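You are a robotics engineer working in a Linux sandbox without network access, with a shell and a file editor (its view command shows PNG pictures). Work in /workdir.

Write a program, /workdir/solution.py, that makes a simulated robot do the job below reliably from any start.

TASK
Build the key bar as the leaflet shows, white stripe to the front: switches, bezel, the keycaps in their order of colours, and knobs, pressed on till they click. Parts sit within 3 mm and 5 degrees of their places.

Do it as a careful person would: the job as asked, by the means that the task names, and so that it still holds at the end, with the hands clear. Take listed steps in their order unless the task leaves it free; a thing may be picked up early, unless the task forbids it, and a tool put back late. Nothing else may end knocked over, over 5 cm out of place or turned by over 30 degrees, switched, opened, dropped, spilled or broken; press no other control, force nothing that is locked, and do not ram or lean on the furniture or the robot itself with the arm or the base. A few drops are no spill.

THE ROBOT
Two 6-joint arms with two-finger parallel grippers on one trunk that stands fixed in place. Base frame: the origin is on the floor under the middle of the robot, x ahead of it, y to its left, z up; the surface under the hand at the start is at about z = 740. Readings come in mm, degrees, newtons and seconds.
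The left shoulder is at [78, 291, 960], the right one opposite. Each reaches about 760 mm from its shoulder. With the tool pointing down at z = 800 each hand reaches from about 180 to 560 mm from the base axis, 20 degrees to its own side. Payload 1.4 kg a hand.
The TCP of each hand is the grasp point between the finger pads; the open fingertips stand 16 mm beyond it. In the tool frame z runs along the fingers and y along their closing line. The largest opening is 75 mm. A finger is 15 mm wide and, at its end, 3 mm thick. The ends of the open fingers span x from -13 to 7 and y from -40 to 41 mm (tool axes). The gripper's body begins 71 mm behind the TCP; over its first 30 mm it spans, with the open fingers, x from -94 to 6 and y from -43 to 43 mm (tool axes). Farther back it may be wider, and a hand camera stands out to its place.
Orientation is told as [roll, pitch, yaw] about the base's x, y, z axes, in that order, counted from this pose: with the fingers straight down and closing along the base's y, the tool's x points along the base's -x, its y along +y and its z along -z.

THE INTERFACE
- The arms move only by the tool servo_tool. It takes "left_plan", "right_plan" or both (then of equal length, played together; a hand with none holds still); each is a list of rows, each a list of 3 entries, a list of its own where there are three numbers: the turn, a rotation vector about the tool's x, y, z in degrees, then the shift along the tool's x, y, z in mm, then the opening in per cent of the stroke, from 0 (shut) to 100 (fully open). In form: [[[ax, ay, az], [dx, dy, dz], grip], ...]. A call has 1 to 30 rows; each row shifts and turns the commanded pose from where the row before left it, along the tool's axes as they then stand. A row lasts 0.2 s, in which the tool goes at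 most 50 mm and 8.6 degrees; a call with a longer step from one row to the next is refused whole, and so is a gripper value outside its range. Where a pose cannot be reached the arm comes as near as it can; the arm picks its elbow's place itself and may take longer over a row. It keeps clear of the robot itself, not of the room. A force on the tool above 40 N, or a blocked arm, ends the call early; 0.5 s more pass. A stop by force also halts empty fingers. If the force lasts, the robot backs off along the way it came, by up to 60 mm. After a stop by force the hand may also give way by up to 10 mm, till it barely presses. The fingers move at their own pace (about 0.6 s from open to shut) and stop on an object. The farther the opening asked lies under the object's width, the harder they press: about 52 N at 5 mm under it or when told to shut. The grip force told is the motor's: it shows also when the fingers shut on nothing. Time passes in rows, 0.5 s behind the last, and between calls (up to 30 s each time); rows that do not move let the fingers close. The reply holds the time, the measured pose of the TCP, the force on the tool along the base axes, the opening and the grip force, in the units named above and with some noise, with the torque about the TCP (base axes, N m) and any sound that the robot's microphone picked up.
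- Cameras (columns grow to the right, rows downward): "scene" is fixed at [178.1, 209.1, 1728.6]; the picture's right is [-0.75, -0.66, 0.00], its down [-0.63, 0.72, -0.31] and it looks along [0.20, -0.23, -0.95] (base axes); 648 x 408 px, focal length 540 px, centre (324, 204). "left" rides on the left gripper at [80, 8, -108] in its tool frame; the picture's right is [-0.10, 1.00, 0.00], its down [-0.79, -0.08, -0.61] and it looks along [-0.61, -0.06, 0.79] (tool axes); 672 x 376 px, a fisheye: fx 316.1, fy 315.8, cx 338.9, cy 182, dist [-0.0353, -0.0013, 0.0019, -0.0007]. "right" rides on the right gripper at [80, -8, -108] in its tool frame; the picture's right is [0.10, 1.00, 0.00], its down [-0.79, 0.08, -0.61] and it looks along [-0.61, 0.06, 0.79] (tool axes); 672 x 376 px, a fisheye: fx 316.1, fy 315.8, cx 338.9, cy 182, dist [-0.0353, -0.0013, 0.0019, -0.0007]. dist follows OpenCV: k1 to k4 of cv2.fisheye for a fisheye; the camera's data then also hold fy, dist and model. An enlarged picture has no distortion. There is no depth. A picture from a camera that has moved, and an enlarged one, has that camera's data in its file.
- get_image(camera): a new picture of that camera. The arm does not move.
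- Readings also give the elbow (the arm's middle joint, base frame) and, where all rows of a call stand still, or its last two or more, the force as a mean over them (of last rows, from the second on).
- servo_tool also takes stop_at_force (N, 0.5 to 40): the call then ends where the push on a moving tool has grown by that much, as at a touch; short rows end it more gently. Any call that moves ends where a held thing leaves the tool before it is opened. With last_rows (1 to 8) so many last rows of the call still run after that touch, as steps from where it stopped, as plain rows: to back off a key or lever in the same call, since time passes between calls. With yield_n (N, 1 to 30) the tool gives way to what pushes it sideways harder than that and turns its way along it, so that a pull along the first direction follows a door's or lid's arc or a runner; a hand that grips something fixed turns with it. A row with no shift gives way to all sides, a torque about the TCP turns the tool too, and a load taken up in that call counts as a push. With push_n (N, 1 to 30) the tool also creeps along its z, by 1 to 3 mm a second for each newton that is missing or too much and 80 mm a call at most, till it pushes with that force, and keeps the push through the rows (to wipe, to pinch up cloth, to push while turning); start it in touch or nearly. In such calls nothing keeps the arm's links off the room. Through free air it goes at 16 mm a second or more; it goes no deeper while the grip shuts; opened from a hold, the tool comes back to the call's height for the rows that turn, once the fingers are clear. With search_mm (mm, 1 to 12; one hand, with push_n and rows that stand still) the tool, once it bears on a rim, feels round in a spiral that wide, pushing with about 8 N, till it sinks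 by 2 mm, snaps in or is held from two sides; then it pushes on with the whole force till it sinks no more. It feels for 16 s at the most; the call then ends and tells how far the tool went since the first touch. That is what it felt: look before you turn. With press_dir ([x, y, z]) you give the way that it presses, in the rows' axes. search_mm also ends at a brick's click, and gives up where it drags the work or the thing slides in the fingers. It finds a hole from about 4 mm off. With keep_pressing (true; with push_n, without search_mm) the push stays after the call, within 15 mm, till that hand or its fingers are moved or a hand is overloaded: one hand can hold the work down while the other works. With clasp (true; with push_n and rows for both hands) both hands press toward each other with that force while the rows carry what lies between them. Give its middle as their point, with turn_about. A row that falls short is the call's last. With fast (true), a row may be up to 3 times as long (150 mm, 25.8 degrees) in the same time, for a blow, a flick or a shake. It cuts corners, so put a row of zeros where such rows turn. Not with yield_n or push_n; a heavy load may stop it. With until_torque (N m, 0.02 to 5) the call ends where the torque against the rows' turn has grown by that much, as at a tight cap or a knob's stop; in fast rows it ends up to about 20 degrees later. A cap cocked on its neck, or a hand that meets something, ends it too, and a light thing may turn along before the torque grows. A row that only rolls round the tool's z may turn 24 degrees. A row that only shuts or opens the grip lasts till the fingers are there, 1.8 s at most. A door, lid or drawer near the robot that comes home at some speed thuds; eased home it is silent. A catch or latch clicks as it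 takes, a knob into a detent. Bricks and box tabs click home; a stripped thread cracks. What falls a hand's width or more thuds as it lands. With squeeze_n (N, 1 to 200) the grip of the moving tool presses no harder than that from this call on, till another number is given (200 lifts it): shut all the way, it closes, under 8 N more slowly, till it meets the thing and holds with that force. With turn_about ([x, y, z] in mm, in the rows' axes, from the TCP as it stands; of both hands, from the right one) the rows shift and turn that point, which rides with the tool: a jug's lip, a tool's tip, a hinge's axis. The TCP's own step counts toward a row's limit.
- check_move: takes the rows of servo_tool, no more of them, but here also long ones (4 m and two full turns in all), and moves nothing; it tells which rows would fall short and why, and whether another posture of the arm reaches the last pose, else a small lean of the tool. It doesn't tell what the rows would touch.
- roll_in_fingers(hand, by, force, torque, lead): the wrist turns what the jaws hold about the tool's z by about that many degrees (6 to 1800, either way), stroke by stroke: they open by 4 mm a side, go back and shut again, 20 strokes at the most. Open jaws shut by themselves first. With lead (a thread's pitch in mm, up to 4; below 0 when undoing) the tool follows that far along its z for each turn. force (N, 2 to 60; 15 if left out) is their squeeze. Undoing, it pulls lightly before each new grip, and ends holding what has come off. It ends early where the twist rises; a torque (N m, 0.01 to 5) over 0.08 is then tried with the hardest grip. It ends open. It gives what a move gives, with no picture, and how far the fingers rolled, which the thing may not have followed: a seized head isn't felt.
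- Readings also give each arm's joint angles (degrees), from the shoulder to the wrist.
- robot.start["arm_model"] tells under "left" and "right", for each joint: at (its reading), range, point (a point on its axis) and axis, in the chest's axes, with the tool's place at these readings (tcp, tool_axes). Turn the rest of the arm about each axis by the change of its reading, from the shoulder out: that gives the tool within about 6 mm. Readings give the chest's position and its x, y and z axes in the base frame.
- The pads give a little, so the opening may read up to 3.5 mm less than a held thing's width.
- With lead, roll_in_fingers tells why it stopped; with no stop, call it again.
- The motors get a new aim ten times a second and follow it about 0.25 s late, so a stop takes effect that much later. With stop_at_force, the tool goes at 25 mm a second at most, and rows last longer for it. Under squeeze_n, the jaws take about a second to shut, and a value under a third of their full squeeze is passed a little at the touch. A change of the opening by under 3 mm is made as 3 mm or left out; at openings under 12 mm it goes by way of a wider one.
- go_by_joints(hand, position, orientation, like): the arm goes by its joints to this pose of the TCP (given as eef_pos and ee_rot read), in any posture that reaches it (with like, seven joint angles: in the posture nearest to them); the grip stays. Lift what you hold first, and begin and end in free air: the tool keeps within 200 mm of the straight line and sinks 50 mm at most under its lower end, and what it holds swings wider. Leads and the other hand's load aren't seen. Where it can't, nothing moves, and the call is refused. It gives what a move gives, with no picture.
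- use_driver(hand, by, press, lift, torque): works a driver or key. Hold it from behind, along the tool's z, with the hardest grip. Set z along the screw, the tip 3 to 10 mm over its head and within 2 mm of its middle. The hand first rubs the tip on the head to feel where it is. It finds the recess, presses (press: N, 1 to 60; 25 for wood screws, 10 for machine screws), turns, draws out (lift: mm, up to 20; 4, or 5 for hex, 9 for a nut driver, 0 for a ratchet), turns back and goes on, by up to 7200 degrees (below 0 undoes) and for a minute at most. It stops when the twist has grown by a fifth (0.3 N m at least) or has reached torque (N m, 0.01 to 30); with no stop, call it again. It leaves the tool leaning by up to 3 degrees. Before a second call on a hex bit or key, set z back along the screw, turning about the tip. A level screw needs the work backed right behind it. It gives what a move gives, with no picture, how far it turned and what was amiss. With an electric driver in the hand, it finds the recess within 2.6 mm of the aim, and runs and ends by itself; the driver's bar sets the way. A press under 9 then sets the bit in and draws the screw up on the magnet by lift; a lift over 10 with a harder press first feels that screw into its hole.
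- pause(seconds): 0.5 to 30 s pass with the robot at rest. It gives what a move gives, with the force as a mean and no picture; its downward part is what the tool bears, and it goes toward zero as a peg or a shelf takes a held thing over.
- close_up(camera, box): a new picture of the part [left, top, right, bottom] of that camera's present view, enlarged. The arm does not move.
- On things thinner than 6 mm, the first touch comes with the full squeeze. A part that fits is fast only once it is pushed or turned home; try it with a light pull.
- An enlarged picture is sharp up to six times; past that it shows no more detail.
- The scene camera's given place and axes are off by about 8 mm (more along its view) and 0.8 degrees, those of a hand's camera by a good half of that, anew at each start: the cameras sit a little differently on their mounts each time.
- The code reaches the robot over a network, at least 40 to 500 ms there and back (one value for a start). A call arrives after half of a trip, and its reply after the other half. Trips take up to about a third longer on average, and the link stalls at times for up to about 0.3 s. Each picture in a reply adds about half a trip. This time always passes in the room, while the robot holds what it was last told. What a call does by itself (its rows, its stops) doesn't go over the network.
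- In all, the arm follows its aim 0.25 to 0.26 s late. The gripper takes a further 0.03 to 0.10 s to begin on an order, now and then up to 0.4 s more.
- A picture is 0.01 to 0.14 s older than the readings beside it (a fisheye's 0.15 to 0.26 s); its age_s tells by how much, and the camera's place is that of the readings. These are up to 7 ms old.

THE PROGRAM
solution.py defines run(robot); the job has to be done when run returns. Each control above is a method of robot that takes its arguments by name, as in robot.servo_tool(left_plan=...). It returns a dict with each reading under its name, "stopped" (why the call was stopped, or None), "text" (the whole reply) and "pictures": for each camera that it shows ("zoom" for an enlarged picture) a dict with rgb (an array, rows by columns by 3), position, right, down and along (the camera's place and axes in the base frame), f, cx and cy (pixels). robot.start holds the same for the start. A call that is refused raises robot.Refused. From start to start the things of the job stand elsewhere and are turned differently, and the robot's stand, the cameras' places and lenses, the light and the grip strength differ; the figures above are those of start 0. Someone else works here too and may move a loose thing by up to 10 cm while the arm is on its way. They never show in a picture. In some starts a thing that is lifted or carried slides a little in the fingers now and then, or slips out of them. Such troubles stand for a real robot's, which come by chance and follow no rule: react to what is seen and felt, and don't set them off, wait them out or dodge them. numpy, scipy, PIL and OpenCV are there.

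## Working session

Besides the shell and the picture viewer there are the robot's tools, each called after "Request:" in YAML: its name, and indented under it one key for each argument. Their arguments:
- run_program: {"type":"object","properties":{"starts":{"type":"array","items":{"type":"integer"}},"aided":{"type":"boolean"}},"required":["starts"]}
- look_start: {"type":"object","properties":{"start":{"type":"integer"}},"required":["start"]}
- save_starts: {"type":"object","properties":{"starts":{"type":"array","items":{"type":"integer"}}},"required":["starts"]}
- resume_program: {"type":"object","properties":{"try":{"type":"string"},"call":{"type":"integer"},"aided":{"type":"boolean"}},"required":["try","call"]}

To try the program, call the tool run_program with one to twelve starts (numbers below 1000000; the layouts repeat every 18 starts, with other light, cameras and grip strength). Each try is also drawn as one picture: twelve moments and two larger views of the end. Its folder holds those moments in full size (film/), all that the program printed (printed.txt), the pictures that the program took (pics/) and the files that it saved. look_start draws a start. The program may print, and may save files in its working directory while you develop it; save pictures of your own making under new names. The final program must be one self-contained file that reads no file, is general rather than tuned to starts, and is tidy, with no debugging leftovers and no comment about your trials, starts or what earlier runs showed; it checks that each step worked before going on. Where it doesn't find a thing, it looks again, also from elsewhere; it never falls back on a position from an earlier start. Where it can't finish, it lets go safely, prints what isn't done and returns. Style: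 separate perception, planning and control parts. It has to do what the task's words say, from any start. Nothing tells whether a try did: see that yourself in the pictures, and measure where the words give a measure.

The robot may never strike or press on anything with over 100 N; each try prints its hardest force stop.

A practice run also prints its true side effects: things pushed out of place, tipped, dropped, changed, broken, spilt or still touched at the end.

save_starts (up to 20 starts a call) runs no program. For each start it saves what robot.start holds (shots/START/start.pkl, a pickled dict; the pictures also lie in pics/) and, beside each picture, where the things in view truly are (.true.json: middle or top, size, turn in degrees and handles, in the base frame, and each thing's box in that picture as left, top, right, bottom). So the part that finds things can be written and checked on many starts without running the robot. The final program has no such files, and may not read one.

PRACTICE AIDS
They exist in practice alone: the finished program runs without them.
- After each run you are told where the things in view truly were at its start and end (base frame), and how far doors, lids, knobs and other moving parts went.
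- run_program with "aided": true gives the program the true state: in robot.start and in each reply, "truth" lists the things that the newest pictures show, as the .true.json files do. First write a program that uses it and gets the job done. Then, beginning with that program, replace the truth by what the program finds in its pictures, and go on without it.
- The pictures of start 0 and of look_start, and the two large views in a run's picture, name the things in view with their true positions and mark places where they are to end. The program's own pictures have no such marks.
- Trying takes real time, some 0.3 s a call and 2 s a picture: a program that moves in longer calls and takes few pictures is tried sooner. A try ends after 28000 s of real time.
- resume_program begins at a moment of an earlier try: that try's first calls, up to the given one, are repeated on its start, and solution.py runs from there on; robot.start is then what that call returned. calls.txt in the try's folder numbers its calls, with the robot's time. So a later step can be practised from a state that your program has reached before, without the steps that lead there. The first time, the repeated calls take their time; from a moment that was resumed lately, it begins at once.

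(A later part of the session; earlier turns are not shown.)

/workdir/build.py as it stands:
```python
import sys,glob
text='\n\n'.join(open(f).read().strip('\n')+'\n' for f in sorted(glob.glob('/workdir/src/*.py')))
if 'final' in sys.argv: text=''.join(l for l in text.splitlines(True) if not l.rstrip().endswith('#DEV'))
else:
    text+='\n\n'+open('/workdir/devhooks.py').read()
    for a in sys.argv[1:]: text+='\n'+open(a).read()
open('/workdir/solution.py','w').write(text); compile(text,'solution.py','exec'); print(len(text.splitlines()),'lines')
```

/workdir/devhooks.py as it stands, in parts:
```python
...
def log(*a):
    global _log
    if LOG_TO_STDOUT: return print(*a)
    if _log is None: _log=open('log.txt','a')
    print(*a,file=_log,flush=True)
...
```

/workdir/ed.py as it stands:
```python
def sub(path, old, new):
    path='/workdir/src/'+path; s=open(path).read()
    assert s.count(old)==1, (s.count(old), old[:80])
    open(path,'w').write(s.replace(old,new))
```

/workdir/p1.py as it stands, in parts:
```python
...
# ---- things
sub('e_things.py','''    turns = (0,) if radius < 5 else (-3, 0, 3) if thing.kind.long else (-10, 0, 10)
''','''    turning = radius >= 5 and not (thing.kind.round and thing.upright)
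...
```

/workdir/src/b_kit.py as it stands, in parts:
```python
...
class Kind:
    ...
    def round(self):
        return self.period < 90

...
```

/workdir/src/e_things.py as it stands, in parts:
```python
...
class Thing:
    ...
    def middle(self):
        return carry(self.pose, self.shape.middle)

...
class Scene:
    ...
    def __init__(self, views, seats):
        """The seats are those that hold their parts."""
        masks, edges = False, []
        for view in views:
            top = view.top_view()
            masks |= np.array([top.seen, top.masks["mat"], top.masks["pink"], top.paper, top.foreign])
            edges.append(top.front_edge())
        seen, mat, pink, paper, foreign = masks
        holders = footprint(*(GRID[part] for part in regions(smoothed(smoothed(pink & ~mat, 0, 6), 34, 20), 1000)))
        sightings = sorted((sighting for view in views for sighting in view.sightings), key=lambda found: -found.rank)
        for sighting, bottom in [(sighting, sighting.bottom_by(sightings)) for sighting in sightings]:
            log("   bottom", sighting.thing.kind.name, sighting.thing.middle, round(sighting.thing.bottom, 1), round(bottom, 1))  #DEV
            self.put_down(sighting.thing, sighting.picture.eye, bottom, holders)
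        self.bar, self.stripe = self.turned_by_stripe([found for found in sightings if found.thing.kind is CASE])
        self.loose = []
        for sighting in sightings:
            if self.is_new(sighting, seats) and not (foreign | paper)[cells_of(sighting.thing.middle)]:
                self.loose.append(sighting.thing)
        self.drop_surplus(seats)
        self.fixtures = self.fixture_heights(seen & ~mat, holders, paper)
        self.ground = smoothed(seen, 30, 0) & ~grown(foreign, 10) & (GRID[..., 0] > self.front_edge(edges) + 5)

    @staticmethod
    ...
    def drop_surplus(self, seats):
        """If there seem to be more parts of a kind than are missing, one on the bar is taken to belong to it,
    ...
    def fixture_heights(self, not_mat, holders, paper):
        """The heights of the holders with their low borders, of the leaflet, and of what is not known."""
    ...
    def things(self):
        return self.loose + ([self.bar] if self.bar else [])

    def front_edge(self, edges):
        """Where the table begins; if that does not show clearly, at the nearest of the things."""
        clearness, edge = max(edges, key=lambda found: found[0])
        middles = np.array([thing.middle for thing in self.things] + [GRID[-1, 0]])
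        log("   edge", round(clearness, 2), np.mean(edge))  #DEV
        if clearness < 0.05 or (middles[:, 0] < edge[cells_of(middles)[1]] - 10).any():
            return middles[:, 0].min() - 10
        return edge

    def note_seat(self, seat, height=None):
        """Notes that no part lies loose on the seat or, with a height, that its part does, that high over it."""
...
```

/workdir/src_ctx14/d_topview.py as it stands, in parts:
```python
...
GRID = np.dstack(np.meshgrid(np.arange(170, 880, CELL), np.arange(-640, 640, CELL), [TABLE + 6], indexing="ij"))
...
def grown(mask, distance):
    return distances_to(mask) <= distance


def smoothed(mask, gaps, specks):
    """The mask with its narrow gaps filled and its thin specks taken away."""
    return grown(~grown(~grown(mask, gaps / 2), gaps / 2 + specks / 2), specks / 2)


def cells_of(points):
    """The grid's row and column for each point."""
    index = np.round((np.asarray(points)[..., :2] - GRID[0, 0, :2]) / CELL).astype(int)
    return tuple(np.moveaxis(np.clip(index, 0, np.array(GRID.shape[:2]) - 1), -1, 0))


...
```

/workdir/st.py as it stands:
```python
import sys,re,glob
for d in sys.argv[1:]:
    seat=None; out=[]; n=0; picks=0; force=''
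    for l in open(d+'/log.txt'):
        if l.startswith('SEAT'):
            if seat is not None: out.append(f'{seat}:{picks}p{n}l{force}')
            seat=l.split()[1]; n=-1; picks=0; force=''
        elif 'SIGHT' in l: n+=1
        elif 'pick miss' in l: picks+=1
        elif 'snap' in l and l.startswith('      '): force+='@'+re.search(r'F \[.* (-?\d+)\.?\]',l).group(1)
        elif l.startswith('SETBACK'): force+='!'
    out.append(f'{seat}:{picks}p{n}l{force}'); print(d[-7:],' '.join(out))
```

```bash
cd /workdir && cp -r src src_ctx15 && cat > /tmp/e.py <<'EOF'
from ed import sub
sub('e_things.py', '''        self.drop_surplus(seats)
        self.fixtures = self.fixture_heights(seen & ~mat, holders, paper)
        self.ground = smoothed(seen, 30, 0) & ~grown(foreign, 10) & (GRID[..., 0] > self.front_edge(edges) + 5)
''', '''        inland = GRID[..., 0] - self.front_edge(edges)
        self.loose = [thing for thing in self.loose if thing.upright or inland[cells_of(thing.middle)] > 3]
        self.drop_surplus(seats)
        self.fixtures = self.fixture_heights(seen & ~mat, holders, paper)
        self.ground = smoothed(seen, 30, 0) & ~grown(foreign, 10) & (inland > 5)
''')
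sub('e_things.py', '''        """Where the table begins; if that does not show clearly, at the nearest of the things."""
        clearness, edge = max(edges, key=lambda found: found[0])
        middles = np.array([thing.middle for thing in self.things] + [GRID[-1, 0]])
        log("   edge", round(clearness, 2), np.mean(edge))  #DEV
        if clearness < 0.05 or (middles[:, 0] < edge[cells_of(middles)[1]] - 10).any():
            return middles[:, 0].min() - 10
        return edge
''', '''        """Where the table begins; if that does not show clearly, at the nearest of the things.
        The edge itself can pass for a tipped thing, so only upright ones speak against it."""
        clearness, edge = max(edges, key=lambda found: found[0])
        upright = [thing.middle for thing in self.things if thing.upright]
        log("   edge", round(clearness, 2), np.mean(edge))  #DEV
        if clearness < 0.05 or any(middle[0] < edge[cells_of(middle)[1]] - 10 for middle in upright):
            return min((thing.middle[0] for thing in self.things), default=GRID[-1, 0, 0]) - 10
        return edge
''')
EOF
PYTHONPATH=. python3 /tmp/e.py && python3 build.py && awk 'length>120 && !/#DEV/' src/*.py
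```

```text
2620 lines
```

Request:
run_program:
  starts: [192,193,194,195,196,197,198,199,200,201,202,203]

```text
start 192: the program ran to its end; ended at 703 s after 575 calls; force stops 0; side effects: none; picture: runs/066_start192/film.png
truly, at the start (base frame, mm): key bar case middle [499.0, -40.0, 758.0], turned 49.0 degrees; wooden bezel middle [675.0, 41.0, 756.0], turned -95.0 degrees; key switch middle [450.0, 158.0, 755.0], turned -74.0 degrees; key switch middle [459.0, 123.0, 755.0], turned -74.0 degrees; key switch middle [469.0, 89.0, 755.0], turned -74.0 degrees; key switch middle [486.0, 168.0, 755.0], turned -74.0 degrees; key switch middle [496.0, 134.0, 755.0], turned -74.0 degrees; key switch middle [506.0, 99.0, 755.0], turned -74.0 degrees; red keycap middle [464.0, -170.0, 746.0], turned 127.0 degrees; orange keycap middle [630.0, -210.0, 746.0], turned 120.0 degrees; yellow keycap middle [627.0, -261.0, 746.0], turned -102.0 degrees; green keycap middle [616.0, -319.0, 746.0], turned -92.0 degrees; blue keycap middle [537.0, -280.0, 746.0], turned -108.0 degrees; white keycap middle [496.0, -292.0, 746.0], turned -52.0 degrees; black volume knob middle [586.0, -257.0, 748.0], turned -84.0 degrees; black volume knob middle [507.0, -180.0, 748.0], turned -88.0 degrees
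truly, at the end (base frame, mm): key bar case middle [396.0, 3.0, 758.0], turned -90.0 degrees; wooden bezel middle [396.0, 3.0, 763.0], turned -90.0 degrees; key switch middle [395.0, 51.0, 763.0], turned -90.0 degrees; key switch middle [395.0, 32.0, 763.0], turned -90.0 degrees; key switch middle [396.0, -6.0, 763.0], turned -90.0 degrees; key switch middle [396.0, 13.0, 763.0], turned -89.0 degrees; key switch middle [396.0, -25.0, 763.0], turned -90.0 degrees; key switch middle [396.0, -44.0, 763.0], turned -89.0 degrees; red keycap middle [395.0, 51.0, 773.0], turned -89.0 degrees; orange keycap middle [395.0, 32.0, 773.0], turned 91.0 degrees; yellow keycap middle [396.0, 13.0, 773.0], turned 0.0 degrees; green keycap middle [396.0, -6.0, 773.0], turned 0.0 degrees; blue keycap middle [396.0, -25.0, 773.0], turned -89.0 degrees; white keycap middle [396.0, -44.0, 773.0], turned 0.0 degrees; black volume knob middle [396.0, -77.0, 775.0], turned -101.0 degrees; black volume knob middle [395.0, 83.0, 775.0], turned 104.0 degrees
The key bar is built.

start 193: the program ran to its end; ended at 805 s after 545 calls; force stops 0; side effects: none; picture: runs/066_start193/film.png
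truly, at the start (base frame, mm): key bar case middle [451.0, 96.0, 758.0], turned -96.0 degrees; wooden bezel middle [610.0, 143.0, 756.0], turned -68.0 degrees; key switch middle [393.0, 313.0, 755.0], turned -81.0 degrees; key switch middle [398.0, 278.0, 755.0], turned -81.0 degrees; key switch middle [414.0, 211.0, 748.0], turned -92.0 degrees; key switch middle [430.0, 319.0, 755.0], turned -81.0 degrees; key switch middle [436.0, 284.0, 755.0], turned -81.0 degrees; key switch middle [442.0, 248.0, 755.0], turned -81.0 degrees; red keycap middle [523.0, -81.0, 746.0], turned -116.0 degrees; orange keycap middle [562.0, -158.0, 746.0], turned 120.0 degrees; yellow keycap middle [459.0, -60.0, 746.0], turned -80.0 degrees; green keycap middle [464.0, -132.0, 746.0], turned -87.0 degrees; blue keycap middle [349.0, -4.0, 746.0], turned -84.0 degrees; white keycap middle [518.0, -183.0, 746.0], turned -88.0 degrees; black volume knob middle [569.0, -66.0, 748.0], turned -118.0 degrees; black volume knob middle [656.0, -74.0, 748.0], turned -82.0 degrees
truly, at the end (base frame, mm): key bar case middle [399.0, 10.0, 758.0], turned -90.0 degrees; wooden bezel middle [399.0, 10.0, 763.0], turned -90.0 degrees; key switch middle [399.0, 19.0, 763.0], turned 180.0 degrees; key switch middle [399.0, 57.0, 763.0], turned -90.0 degrees; key switch middle [399.0, -38.0, 763.0], turned 90.0 degrees; key switch middle [399.0, -19.0, 763.0], turned -90.0 degrees; key switch middle [399.0, 38.0, 763.0], turned -90.0 degrees; key switch middle [399.0, 0.0, 763.0], turned -90.0 degrees; red keycap middle [399.0, 57.0, 773.0], turned 0.0 degrees; orange keycap middle [399.0, 38.0, 773.0], turned 90.0 degrees; yellow keycap middle [399.0, 19.0, 773.0], turned -90.0 degrees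; green keycap middle [399.0, 0.0, 773.0], turned 0.0 degrees; blue keycap middle [399.0, -19.0, 773.0], turned 90.0 degrees; white keycap middle [399.0, -38.0, 773.0], turned -91.0 degrees; black volume knob middle [399.0, 90.0, 775.0], turned -66.0 degrees; black volume knob middle [399.0, -70.0, 775.0], turned 72.0 degrees
The key bar is built.

start 194: the program ran to its end; ended at 930 s after 623 calls; force stops 0; side effects: none; picture: runs/066_start194/film.png
truly, at the start (base frame, mm): key bar case middle [416.0, 41.0, 758.0], turned 83.0 degrees; wooden bezel middle [547.0, 247.0, 756.0], turned -77.0 degrees; key switch middle [306.0, 181.0, 755.0], turned -101.0 degrees; key switch middle [300.0, 146.0, 755.0], turned -101.0 degrees; key switch middle [293.0, 111.0, 755.0], turned -101.0 degrees; key switch middle [344.0, 174.0, 755.0], turned -101.0 degrees; key switch middle [337.0, 139.0, 755.0], turned -101.0 degrees; key switch middle [330.0, 104.0, 755.0], turned -101.0 degrees; red keycap middle [493.0, -238.0, 746.0], turned -67.0 degrees; orange keycap middle [522.0, -127.0, 746.0], turned 160.0 degrees; yellow keycap middle [447.0, -104.0, 746.0], turned -96.0 degrees; green keycap middle [352.0, -68.0, 746.0], turned -58.0 degrees; blue keycap middle [495.0, -10.0, 746.0], turned -43.0 degrees; white keycap middle [305.0, -89.0, 746.0], turned -70.0 degrees; black volume knob middle [594.0, -36.0, 748.0], turned 101.0 degrees; black volume knob middle [509.0, -199.0, 748.0], turned -88.0 degrees
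truly, at the end (base frame, mm): key bar case middle [367.0, -55.0, 758.0], turned -90.0 degrees; wooden bezel middle [367.0, -55.0, 763.0], turned 90.0 degrees; key switch middle [367.0, -26.0, 763.0], turned 179.0 degrees; key switch middle [368.0, -7.0, 763.0], turned -90.0 degrees; key switch middle [367.0, -64.0, 763.0], turned -1.0 degrees; key switch middle [367.0, -102.0, 763.0], turned 179.0 degrees; key switch middle [367.0, -45.0, 763.0], turned -91.0 degrees; key switch middle [367.0, -83.0, 763.0], turned 0.0 degrees; red keycap middle [368.0, -7.0, 773.0], turned 90.0 degrees; orange keycap middle [367.0, -26.0, 773.0], turned -180.0 degrees; yellow keycap middle [367.0, -45.0, 773.0], turned 0.0 degrees; green keycap middle [367.0, -64.0, 773.0], turned -90.0 degrees; blue keycap middle [367.0, -83.0, 773.0], turned -90.0 degrees; white keycap middle [367.0, -102.0, 773.0], turned -2.0 degrees; black volume knob middle [367.0, -135.0, 775.0], turned 151.0 degrees; black volume knob middle [368.0, 25.0, 775.0], turned 74.0 degrees
Setback: the left arm stopped in row 4 (left hand): the held thing left the tool; the commanded pose is now the measured one.
The key bar is built.

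start 195: the program ran to its end; ended at 650 s after 472 calls; force stops 0; side effects: none; picture: runs/066_start195/film.png
truly, at the start (base frame, mm): key bar case middle [525.0, -119.0, 758.0], turned -90.0 degrees; wooden bezel middle [523.0, 247.0, 756.0], turned -78.0 degrees; key switch middle [375.0, 319.0, 755.0], turned -102.0 degrees; key switch middle [368.0, 284.0, 755.0], turned -102.0 degrees; key switch middle [360.0, 249.0, 755.0], turned -102.0 degrees; key switch middle [412.0, 311.0, 755.0], turned -102.0 degrees; key switch middle [405.0, 276.0, 755.0], turned -102.0 degrees; key switch middle [397.0, 241.0, 755.0], turned -102.0 degrees; red keycap middle [274.0, -110.0, 746.0], turned -72.0 degrees; orange keycap middle [331.0, -177.0, 746.0], turned -81.0 degrees; yellow keycap middle [274.0, -27.0, 746.0], turned -95.0 degrees; green keycap middle [365.0, -43.0, 746.0], turned -63.0 degrees; blue keycap middle [382.0, -163.0, 746.0], turned -89.0 degrees; white keycap middle [441.0, -266.0, 746.0], turned -93.0 degrees; black volume knob middle [448.0, -73.0, 748.0], turned -69.0 degrees; black volume knob middle [450.0, -162.0, 748.0], turned 144.0 degrees
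truly, at the end (base frame, mm): key bar case middle [371.0, -8.0, 758.0], turned -90.0 degrees; wooden bezel middle [371.0, -8.0, 763.0], turned -90.0 degrees; key switch middle [371.0, -18.0, 763.0], turned -180.0 degrees; key switch middle [371.0, -37.0, 763.0], turned -180.0 degrees; key switch middle [371.0, 20.0, 763.0], turned 179.0 degrees; key switch middle [371.0, 1.0, 763.0], turned 180.0 degrees; key switch middle [371.0, -56.0, 763.0], turned 180.0 degrees; key switch middle [371.0, 39.0, 763.0], turned -90.0 degrees; red keycap middle [371.0, 39.0, 773.0], turned -90.0 degrees; orange keycap middle [371.0, 20.0, 773.0], turned 0.0 degrees; yellow keycap middle [371.0, 1.0, 773.0], turned -90.0 degrees; green keycap middle [371.0, -18.0, 773.0], turned 0.0 degrees; blue keycap middle [371.0, -37.0, 773.0], turned 0.0 degrees; white keycap middle [371.0, -56.0, 773.0], turned 89.0 degrees; black volume knob middle [371.0, -88.0, 775.0], turned 78.0 degrees; black volume knob middle [372.0, 72.0, 775.0], turned -152.0 degrees
The key bar is built.

start 196: the program ran to its end; ended at 871 s after 619 calls; force stops 0; side effects: none; picture: runs/066_start196/film.png
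truly, at the start (base frame, mm): key bar case middle [520.0, 15.0, 758.0], turned 96.0 degrees; wooden bezel middle [619.0, 191.0, 756.0], turned -93.0 degrees; key switch middle [436.0, 258.0, 755.0], turned -108.0 degrees; key switch middle [425.0, 224.0, 755.0], turned -108.0 degrees; key switch middle [414.0, 190.0, 755.0], turned -108.0 degrees; key switch middle [472.0, 246.0, 755.0], turned -108.0 degrees; key switch middle [461.0, 212.0, 755.0], turned -108.0 degrees; key switch middle [450.0, 178.0, 755.0], turned -108.0 degrees; red keycap middle [449.0, -123.0, 746.0], turned -110.0 degrees; orange keycap middle [671.0, -150.0, 746.0], turned 89.0 degrees; yellow keycap middle [642.0, -86.0, 746.0], turned -69.0 degrees; green keycap middle [601.0, -135.0, 746.0], turned -68.0 degrees; blue keycap middle [505.0, -191.0, 746.0], turned -116.0 degrees; white keycap middle [418.0, -230.0, 746.0], turned -70.0 degrees; black volume knob middle [719.0, -149.0, 748.0], turned -110.0 degrees; black volume knob middle [591.0, -225.0, 748.0], turned -108.0 degrees
truly, at the end (base frame, mm): key bar case middle [406.0, 26.0, 758.0], turned -91.0 degrees; wooden bezel middle [406.0, 26.0, 763.0], turned -91.0 degrees; key switch middle [406.0, 17.0, 763.0], turned 180.0 degrees; key switch middle [406.0, -21.0, 763.0], turned -91.0 degrees; key switch middle [407.0, 36.0, 763.0], turned -91.0 degrees; key switch middle [407.0, 55.0, 763.0], turned 179.0 degrees; key switch middle [407.0, 74.0, 763.0], turned -91.0 degrees; key switch middle [406.0, -2.0, 763.0], turned -91.0 degrees; red keycap middle [407.0, 74.0, 773.0], turned 89.0 degrees; orange keycap middle [407.0, 55.0, 773.0], turned -1.0 degrees; yellow keycap middle [407.0, 36.0, 773.0], turned -1.0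 degrees; green keycap middle [406.0, 17.0, 773.0], turned 179.0 degrees; blue keycap middle [406.0, -2.0, 773.0], turned -91.0 degrees; white keycap middle [406.0, -21.0, 773.0], turned 89.0 degrees; black volume knob middle [405.0, -54.0, 775.0], turned 56.0 degrees; black volume knob middle [407.0, 106.0, 775.0], turned -32.0 degrees
Setback: the red keycap is not where it was.
The key bar is built.

start 197: the program ran to its end; ended at 837 s after 538 calls; force stops 0; side effects: none; picture: runs/066_start197/film.png
truly, at the start (base frame, mm): key bar case middle [512.0, 50.0, 758.0], turned -162.0 degrees; wooden bezel middle [537.0, 264.0, 756.0], turned -99.0 degrees; key switch middle [394.0, 283.0, 755.0], turned -119.0 degrees; key switch middle [377.0, 251.0, 755.0], turned -119.0 degrees; key switch middle [359.0, 220.0, 755.0], turned -119.0 degrees; key switch middle [428.0, 264.0, 755.0], turned -119.0 degrees; key switch middle [410.0, 233.0, 755.0], turned -119.0 degrees; key switch middle [393.0, 201.0, 755.0], turned -119.0 degrees; red keycap middle [326.0, -9.0, 746.0], turned -92.0 degrees; orange keycap middle [471.0, -199.0, 746.0], turned -111.0 degrees; yellow keycap middle [418.0, -69.0, 746.0], turned -75.0 degrees; green keycap middle [496.0, -86.0, 746.0], turned 77.0 degrees; blue keycap middle [318.0, 53.0, 746.0], turned -96.0 degrees; white keycap middle [427.0, -107.0, 746.0], turned -81.0 degrees; black volume knob middle [510.0, -37.0, 748.0], turned -174.0 degrees; black volume knob middle [492.0, -139.0, 748.0], turned 106.0 degrees
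truly, at the end (base frame, mm): key bar case middle [392.0, 37.0, 758.0], turned -90.0 degrees; wooden bezel middle [392.0, 37.0, 763.0], turned -90.0 degrees; key switch middle [391.0, 66.0, 763.0], turned 90.0 degrees; key switch middle [392.0, 28.0, 763.0], turned -180.0 degrees; key switch middle [392.0, 8.0, 763.0], turned 90.0 degrees; key switch middle [391.0, 47.0, 763.0], turned -180.0 degrees; key switch middle [392.0, -11.0, 763.0], turned -179.0 degrees; red keycap middle [391.0, 85.0, 773.0], turned -179.0 degrees; orange keycap middle [391.0, 66.0, 773.0], turned 1.0 degrees; yellow keycap middle [391.0, 47.0, 773.0], turned 90.0 degrees; green keycap middle [392.0, 28.0, 773.0], turned 90.0 degrees; blue keycap middle [392.0, 8.0, 773.0], turned -180.0 degrees; white keycap middle [392.0, -11.0, 773.0], turned 0.0 degrees; black volume knob middle [392.0, -43.0, 775.0], turned -17.0 degrees; black volume knob middle [391.0, 117.0, 775.0], turned 107.0 degrees; hard disk middle [426.0, -536.0, 804.0], turned -90.0 degrees
Setback: the yellow keycap is not where it was.
The key bar is built.

start 198: the program ran to its end; ended at 709 s after 513 calls; force stops 0; side effects: none; picture: runs/066_start198/film.png
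truly, at the start (base frame, mm): key bar case middle [389.0, 25.0, 758.0], turned -47.0 degrees; wooden bezel middle [574.0, 166.0, 756.0], turned -97.0 degrees; key switch middle [377.0, 280.0, 755.0], turned -116.0 degrees; key switch middle [361.0, 248.0, 755.0], turned -116.0 degrees; key switch middle [346.0, 216.0, 755.0], turned -116.0 degrees; key switch middle [411.0, 264.0, 755.0], turned -116.0 degrees; key switch middle [395.0, 232.0, 755.0], turned -116.0 degrees; key switch middle [380.0, 199.0, 755.0], turned -116.0 degrees; red keycap middle [464.0, -169.0, 746.0], turned -122.0 degrees; orange keycap middle [317.0, -228.0, 746.0], turned 87.0 degrees; yellow keycap middle [536.0, -155.0, 746.0], turned -117.0 degrees; green keycap middle [425.0, -92.0, 746.0], turned -96.0 degrees; blue keycap middle [330.0, -147.0, 746.0], turned -76.0 degrees; white keycap middle [381.0, -238.0, 746.0], turned -57.0 degrees; black volume knob middle [597.0, -71.0, 748.0], turned -78.0 degrees; black volume knob middle [581.0, -190.0, 748.0], turned -119.0 degrees
truly, at the end (base frame, mm): key bar case middle [368.0, 17.0, 758.0], turned -90.0 degrees; wooden bezel middle [367.0, 18.0, 763.0], turned -90.0 degrees; key switch middle [368.0, 65.0, 763.0], turned 180.0 degrees; key switch middle [368.0, -11.0, 763.0], turned -180.0 degrees; key switch middle [368.0, 46.0, 763.0], turned -90.0 degrees; key switch middle [368.0, 8.0, 763.0], turned -180.0 degrees; key switch middle [368.0, -30.0, 763.0], turned 90.0 degrees; key switch middle [368.0, 27.0, 763.0], turned -90.0 degrees; red keycap middle [368.0, 65.0, 773.0], turned 1.0 degrees; orange keycap middle [368.0, 46.0, 773.0], turned 180.0 degrees; yellow keycap middle [368.0, 27.0, 773.0], turned -90.0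 degrees; green keycap middle [368.0, 8.0, 773.0], turned 0.0 degrees; blue keycap middle [368.0, -11.0, 773.0], turned -90.0 degrees; white keycap middle [368.0, -30.0, 773.0], turned 89.0 degrees; black volume knob middle [368.0, -63.0, 775.0], turned 50.0 degrees; black volume knob middle [368.0, 97.0, 775.0], turned 101.0 degrees
The key bar is built.

start 199: the program ran to its end; ended at 905 s after 545 calls; force stops 0; side effects: none; picture: runs/066_start199/film.png
truly, at the start (base frame, mm): key bar case middle [389.0, -55.0, 758.0], turned -101.0 degrees; wooden bezel middle [530.0, -17.0, 756.0], turned -83.0 degrees; key switch middle [397.0, 193.0, 755.0], turned -57.0 degrees; key switch middle [416.0, 163.0, 755.0], turned -57.0 degrees; key switch middle [436.0, 132.0, 755.0], turned -57.0 degrees; key switch middle [428.0, 213.0, 755.0], turned -57.0 degrees; key switch middle [448.0, 183.0, 755.0], turned -57.0 degrees; key switch middle [468.0, 153.0, 755.0], turned -57.0 degrees; red keycap middle [478.0, -342.0, 746.0], turned -171.0 degrees; orange keycap middle [530.0, -306.0, 746.0], turned -92.0 degrees; yellow keycap middle [286.0, -83.0, 746.0], turned -88.0 degrees; green keycap middle [454.0, -206.0, 746.0], turned -112.0 degrees; blue keycap middle [408.0, -221.0, 746.0], turned -119.0 degrees; white keycap middle [322.0, -238.0, 746.0], turned -87.0 degrees; black volume knob middle [476.0, -246.0, 748.0], turned -95.0 degrees; black volume knob middle [538.0, -231.0, 748.0], turned -74.0 degrees
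truly, at the end (base frame, mm): key bar case middle [374.0, -17.0, 758.0], turned -90.0 degrees; wooden bezel middle [374.0, -17.0, 763.0], turned -90.0 degrees; key switch middle [375.0, -65.0, 763.0], turned -91.0 degrees; key switch middle [374.0, -8.0, 763.0], turned -90.0 degrees; key switch middle [374.0, 11.0, 763.0], turned -90.0 degrees; key switch middle [374.0, 31.0, 763.0], turned -90.0 degrees; key switch middle [375.0, -46.0, 763.0], turned -90.0 degrees; key switch middle [374.0, -27.0, 763.0], turned -90.0 degrees; red keycap middle [374.0, 31.0, 773.0], turned 0.0 degrees; orange keycap middle [374.0, 11.0, 773.0], turned 91.0 degrees; yellow keycap middle [374.0, -8.0, 773.0], turned -89.0 degrees; green keycap middle [374.0, -27.0, 773.0], turned -89.0 degrees; blue keycap middle [375.0, -46.0, 773.0], turned 1.0 degrees; white keycap middle [375.0, -65.0, 773.0], turned 91.0 degrees; black volume knob middle [374.0, 63.0, 775.0], turned -32.0 degrees; black volume knob middle [375.0, -97.0, 775.0], turned 92.0 degrees
Setback: the right arm stopped in row 6 (right hand): the held thing left the tool; the commanded pose is now the measured one.
The key bar is built.

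start 200: the program ran to its end; ended at 756 s after 574 calls; force stops 0; side effects: none; picture: runs/066_start200/film.png
truly, at the start (base frame, mm): key bar case middle [431.0, -13.0, 758.0], turned -150.0 degrees; wooden bezel middle [600.0, 173.0, 756.0], turned -98.0 degrees; key switch middle [464.0, 190.0, 755.0], turned -81.0 degrees; key switch middle [469.0, 155.0, 755.0], turned -81.0 degrees; key switch middle [475.0, 119.0, 755.0], turned -81.0 degrees; key switch middle [501.0, 196.0, 755.0], turned -81.0 degrees; key switch middle [507.0, 161.0, 755.0], turned -81.0 degrees; key switch middle [512.0, 125.0, 755.0], turned -81.0 degrees; red keycap middle [394.0, -223.0, 746.0], turned -70.0 degrees; orange keycap middle [548.0, -281.0, 746.0], turned -47.0 degrees; yellow keycap middle [541.0, -196.0, 746.0], turned -94.0 degrees; green keycap middle [374.0, -157.0, 746.0], turned -98.0 degrees; blue keycap middle [335.0, -124.0, 746.0], turned -99.0 degrees; white keycap middle [403.0, -301.0, 746.0], turned -93.0 degrees; black volume knob middle [506.0, -120.0, 748.0], turned -103.0 degrees; black volume knob middle [611.0, -228.0, 748.0], turned 166.0 degrees
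truly, at the end (base frame, mm): key bar case middle [382.0, 4.0, 758.0], turned -90.0 degrees; wooden bezel middle [381.0, 4.0, 763.0], turned 90.0 degrees; key switch middle [382.0, -6.0, 763.0], turned -180.0 degrees; key switch middle [382.0, 32.0, 763.0], turned -89.0 degrees; key switch middle [382.0, 13.0, 763.0], turned -90.0 degrees; key switch middle [382.0, 51.0, 763.0], turned -90.0 degrees; key switch middle [382.0, -25.0, 763.0], turned -90.0 degrees; key switch middle [382.0, -44.0, 763.0], turned -90.0 degrees; red keycap middle [382.0, 51.0, 773.0], turned 90.0 degrees; orange keycap middle [382.0, 32.0, 773.0], turned 90.0 degrees; yellow keycap middle [382.0, 13.0, 773.0], turned -90.0 degrees; green keycap middle [382.0, -6.0, 773.0], turned 0.0 degrees; blue keycap middle [382.0, -25.0, 773.0], turned 1.0 degrees; white keycap middle [382.0, -44.0, 773.0], turned 90.0 degrees; black volume knob middle [382.0, 84.0, 775.0], turned -105.0 degrees; black volume knob middle [382.0, -76.0, 775.0], turned -103.0 degrees
Setback: the case is not where it was.
The key bar is built.

start 201: the program ran to its end; ended at 691 s after 540 calls; force stops 0; side effects: none; picture: runs/066_start201/film.png
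truly, at the start (base frame, mm): key bar case middle [579.0, 9.0, 758.0], turned -147.0 degrees; wooden bezel middle [620.0, 215.0, 756.0], turned -88.0 degrees; key switch middle [412.0, 290.0, 755.0], turned -70.0 degrees; key switch middle [425.0, 256.0, 755.0], turned -70.0 degrees; key switch middle [437.0, 222.0, 755.0], turned -70.0 degrees; key switch middle [448.0, 303.0, 755.0], turned -70.0 degrees; key switch middle [461.0, 269.0, 755.0], turned -70.0 degrees; key switch middle [473.0, 235.0, 755.0], turned -70.0 degrees; red keycap middle [453.0, -50.0, 746.0], turned -113.0 degrees; orange keycap middle [360.0, -144.0, 746.0], turned 99.0 degrees; yellow keycap middle [522.0, -123.0, 746.0], turned -103.0 degrees; green keycap middle [467.0, -165.0, 746.0], turned -65.0 degrees; blue keycap middle [531.0, -161.0, 746.0], turned -63.0 degrees; white keycap middle [352.0, -240.0, 746.0], turned -77.0 degrees; black volume knob middle [646.0, -114.0, 748.0], turned -109.0 degrees; black volume knob middle [587.0, -165.0, 748.0], turned 76.0 degrees
truly, at the end (base frame, mm): key bar case middle [388.0, 3.0, 758.0], turned -91.0 degrees; wooden bezel middle [388.0, 3.0, 763.0], turned -91.0 degrees; key switch middle [388.0, 12.0, 763.0], turned -91.0 degrees; key switch middle [387.0, -45.0, 763.0], turned -91.0 degrees; key switch middle [389.0, 50.0, 763.0], turned -90.0 degrees; key switch middle [388.0, -26.0, 763.0], turned -91.0 degrees; key switch middle [388.0, -7.0, 763.0], turned -91.0 degrees; key switch middle [388.0, 31.0, 763.0], turned -91.0 degrees; red keycap middle [389.0, 50.0, 773.0], turned 89.0 degrees; orange keycap middle [388.0, 31.0, 773.0], turned 179.0 degrees; yellow keycap middle [388.0, 12.0, 773.0], turned -91.0 degrees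; green keycap middle [388.0, -7.0, 773.0], turned 89.0 degrees; blue keycap middle [388.0, -26.0, 773.0], turned -91.0 degrees; white keycap middle [387.0, -45.0, 773.0], turned 90.0 degrees; black volume knob middle [387.0, -77.0, 775.0], turned 77.0 degrees; black volume knob middle [389.0, 83.0, 775.0], turned -12.0 degrees
The key bar is built.

start 202: the program ran to its end; ended at 759 s after 499 calls; force stops 0; side effects: none; picture: runs/066_start202/film.png
truly, at the start (base frame, mm): key bar case middle [445.0, 63.0, 758.0], turned -59.0 degrees; wooden bezel middle [573.0, 211.0, 756.0], turned -99.0 degrees; key switch middle [344.0, 305.0, 755.0], turned -69.0 degrees; key switch middle [357.0, 272.0, 755.0], turned -69.0 degrees; key switch middle [370.0, 238.0, 755.0], turned -69.0 degrees; key switch middle [379.0, 319.0, 755.0], turned -69.0 degrees; key switch middle [392.0, 285.0, 755.0], turned -69.0 degrees; key switch middle [405.0, 252.0, 755.0], turned -69.0 degrees; red keycap middle [481.0, -174.0, 746.0], turned -81.0 degrees; orange keycap middle [422.0, -205.0, 746.0], turned -107.0 degrees; yellow keycap middle [470.0, -93.0, 746.0], turned -63.0 degrees; green keycap middle [407.0, -155.0, 746.0], turned -125.0 degrees; blue keycap middle [298.0, 55.0, 746.0], turned -164.0 degrees; white keycap middle [360.0, -117.0, 746.0], turned -79.0 degrees; black volume knob middle [571.0, -72.0, 748.0], turned -85.0 degrees; black volume knob middle [559.0, -125.0, 748.0], turned -98.0 degrees
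truly, at the end (base frame, mm): key bar case middle [385.0, 26.0, 758.0], turned -89.0 degrees; wooden bezel middle [386.0, 26.0, 763.0], turned 91.0 degrees; key switch middle [385.0, 73.0, 763.0], turned -89.0 degrees; key switch middle [385.0, 35.0, 763.0], turned -89.0 degrees; key switch middle [386.0, -22.0, 763.0], turned -89.0 degrees; key switch middle [385.0, 54.0, 763.0], turned -89.0 degrees; key switch middle [386.0, 16.0, 763.0], turned -89.0 degrees; key switch middle [386.0, -3.0, 763.0], turned -89.0 degrees; red keycap middle [385.0, 73.0, 773.0], turned 1.0 degrees; orange keycap middle [385.0, 54.0, 773.0], turned 2.0 degrees; yellow keycap middle [385.0, 35.0, 773.0], turned 91.0 degrees; green keycap middle [386.0, 16.0, 773.0], turned 1.0 degrees; blue keycap middle [386.0, -3.0, 773.0], turned 90.0 degrees; white keycap middle [386.0, -22.0, 773.0], turned 1.0 degrees; black volume knob middle [386.0, -54.0, 775.0], turned 88.0 degrees; black volume knob middle [385.0, 106.0, 775.0], turned 76.0 degrees
The key bar is built.

start 203: the program ran to its end; ended at 1033 s after 614 calls; force stops 0; side effects: none; picture: runs/066_start203/film.png
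truly, at the start (base frame, mm): key bar case middle [525.0, 18.0, 758.0], turned -107.0 degrees; wooden bezel middle [660.0, 197.0, 756.0], turned -97.0 degrees; key switch middle [479.0, 253.0, 755.0], turned -91.0 degrees; key switch middle [478.0, 217.0, 755.0], turned -91.0 degrees; key switch middle [477.0, 181.0, 755.0], turned -91.0 degrees; key switch middle [517.0, 253.0, 755.0], turned -91.0 degrees; key switch middle [516.0, 217.0, 755.0], turned -91.0 degrees; key switch middle [512.0, 150.0, 748.0], turned 67.0 degrees; red keycap middle [374.0, -76.0, 746.0], turned -100.0 degrees; orange keycap middle [588.0, -198.0, 746.0], turned -96.0 degrees; yellow keycap middle [389.0, -27.0, 746.0], turned -65.0 degrees; green keycap middle [396.0, -136.0, 746.0], turned -65.0 degrees; blue keycap middle [494.0, -128.0, 746.0], turned -116.0 degrees; white keycap middle [530.0, -223.0, 746.0], turned -134.0 degrees; black volume knob middle [637.0, -67.0, 748.0], turned -94.0 degrees; black volume knob middle [576.0, -246.0, 748.0], turned -66.0 degrees
truly, at the end (base frame, mm): key bar case middle [406.0, 64.0, 758.0], turned -89.0 degrees; wooden bezel middle [406.0, 64.0, 763.0], turned -89.0 degrees; key switch middle [406.0, 74.0, 763.0], turned -90.0 degrees; key switch middle [406.0, 55.0, 763.0], turned -90.0 degrees; key switch middle [406.0, 36.0, 763.0], turned -90.0 degrees; key switch middle [406.0, 16.0, 763.0], turned 91.0 degrees; red keycap middle [405.0, 112.0, 773.0], turned -180.0 degrees; orange keycap middle [406.0, 93.0, 773.0], turned 1.0 degrees; yellow keycap middle [406.0, 74.0, 773.0], turned -90.0 degrees; green keycap middle [406.0, 55.0, 773.0], turned 1.0 degrees; blue keycap middle [406.0, 36.0, 773.0], turned 1.0 degrees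; white keycap middle [406.0, 16.0, 773.0], turned 0.0 degrees; black volume knob middle [407.0, -16.0, 775.0], turned -38.0 degrees; black volume knob middle [405.0, 144.0, 775.0], turned 36.0 degrees; black thumb nut middle [436.0, 495.0, 747.0], turned -90.0 degrees; black thumb nut middle [436.0, 545.0, 747.0], turned -90.0 degrees
Setback: the yellow keycap is not where it was.
The key bar is built.
```

```bash
cd /workdir && for d in runs/066_start*; do echo $d $(grep -c 'heard.*\(snap\|click\)' $d/log.txt) $(grep -c SETBACK $d/log.txt) $(grep -c 'thud' $d/log.txt); done; python3 st.py runs/066_start* | tail -40
```

```text
runs/066_start192 14 0 0
runs/066_start193 14 0 0
runs/066_start194 14 1 0
runs/066_start195 14 0 0
runs/066_start196 14 1 0
runs/066_start197 14 1 0
runs/066_start198 14 0 0
runs/066_start199 14 1 0
runs/066_start200 14 1 0
runs/066_start201 14 0 0
runs/066_start202 14 0 0
runs/066_start203 14 1 0
tart192 0:2p2l@14 1:1p4l@15 2:2p3l@13 3:1p4l@12 4:3p5l@10 5:4p5l@9 6:4p2l 7:2p4l@11 8:4p2l@20 9:3p6l@18 10:2p3l@24 11:2p2l@24 12:1p1l@11 13:1p2l@19 14:2p1l@18
tart193 0:2p3l@13 1:2p1l@5 2:1p1l@7 3:1p3l@12 4:1p2l@13 5:4p1l@14 6:3p2l 7:2p1l@24 8:1p2l@11 9:2p1l@12 10:1p1l@24 11:1p1l@19 12:2p2l@12 13:4p2l@12 14:4p4l@25
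tart194 0:2p3l@12 1:1p1l@15 2:2p3l@14 3:2p3l@10 4:2p1l@12 5:2p5l@11 6:3p4l 7:1p1l@18 8:1p3l@33 9:1p2l@18 10:2p2l@11 11:2p1l@20 12:2p1l@18 13:2p2l@17 14:6p1l@20
tart195 0:1p1l@14 1:1p1l@7 2:1p4l@12 3:1p2l@14 4:1p1l@12 5:1p3l@12 6:2p4l 7:1p1l@19 8:1p2l@25 9:3p1l@26 10:1p1l@13 11:1p1l@12 12:2p3l@25 13:2p2l@20 14:1p1l@20
tart196 0:2p2l@13 1:2p4l@13 2:2p3l@4 3:2p1l@13 4:1p2l@6 5:1p3l@14 6:4p2l 7:0p-1l! 7:1p1l@15 8:4p1l@24 9:4p1l@19 10:3p1l@12 11:2p1l@18 12:1p1l@18 13:3p2l@20 14:2p2l@12
tart197 0:2p3l@8 1:1p2l@15 2:1p1l@1 3:2p2l@14 4:1p3l@16 5:1p3l@6 6:2p2l 7:1p1l@15 8:2p1l@16 9:0p-1l! 9:1p1l@19 10:2p2l@19 11:2p1l@19 12:2p1l@14 13:2p2l@5 14:2p1l@12
tart198 0:1p1l@12 1:2p2l@13 2:1p5l@12 3:1p1l@12 4:1p4l@14 5:1p1l@6 6:4p3l 7:2p4l@12 8:1p2l@19 9:2p1l@19 10:2p1l@12 11:2p1l@12 12:2p1l@18 13:4p2l@18 14:5p3l@19
tart199 0:1p2l@13 1:2p2l@12 2:1p1l@7 3:1p3l@6 4:3p1l@12 5:1p4l@8 6:4p2l 7:2p1l@12 8:2p1l@21 9:1p1l@14 10:2p1l@20 11:2p2l@13 12:3p2l@19 13:2p3l@25 14:2p2l@13
tart200 0:2p4l@14 1:2p2l@12 2:1p2l@6 3:2p4l@14 4:1p2l@12 5:2p3l@21 6:3p3l 7:2p1l@12 8:5p3l@13 9:2p1l@19 10:1p1l@13 11:2p1l@19 12:1p1l@18 13:1p1l@18 14:5p1l@23
tart201 0:1p2l@14 1:1p1l@7 2:1p2l@12 3:2p2l@14 4:2p2l@11 5:1p4l@14 6:4p2l 7:2p1l@19 8:2p2l@26 9:3p1l@18 10:1p1l@19 11:1p1l@15 12:3p1l@25 13:5p2l@20 14:2p2l@26
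tart202 0:1p1l@12 1:1p1l@13 2:1p3l@12 3:1p3l@13 4:2p1l@13 5:1p1l@12 6:4p3l 7:2p1l@11 8:1p2l@13 9:1p1l@18 10:2p2l@20 11:1p1l@18 12:2p1l@21 13:1p6l@21 14:6p2l@20
tart203 0:1p2l@12 1:1p4l@13 2:1p2l@15 3:1p2l@11 4:1p2l@13 5:4p3l@11 6:3p2l 7:2p1l@19 8:3p1l@13 9:0p-1l! 9:2p1l@14 10:1p1l@13 11:1p3l@18 12:1p1l@20 13:4p3l@19 14:4p3l@19
```

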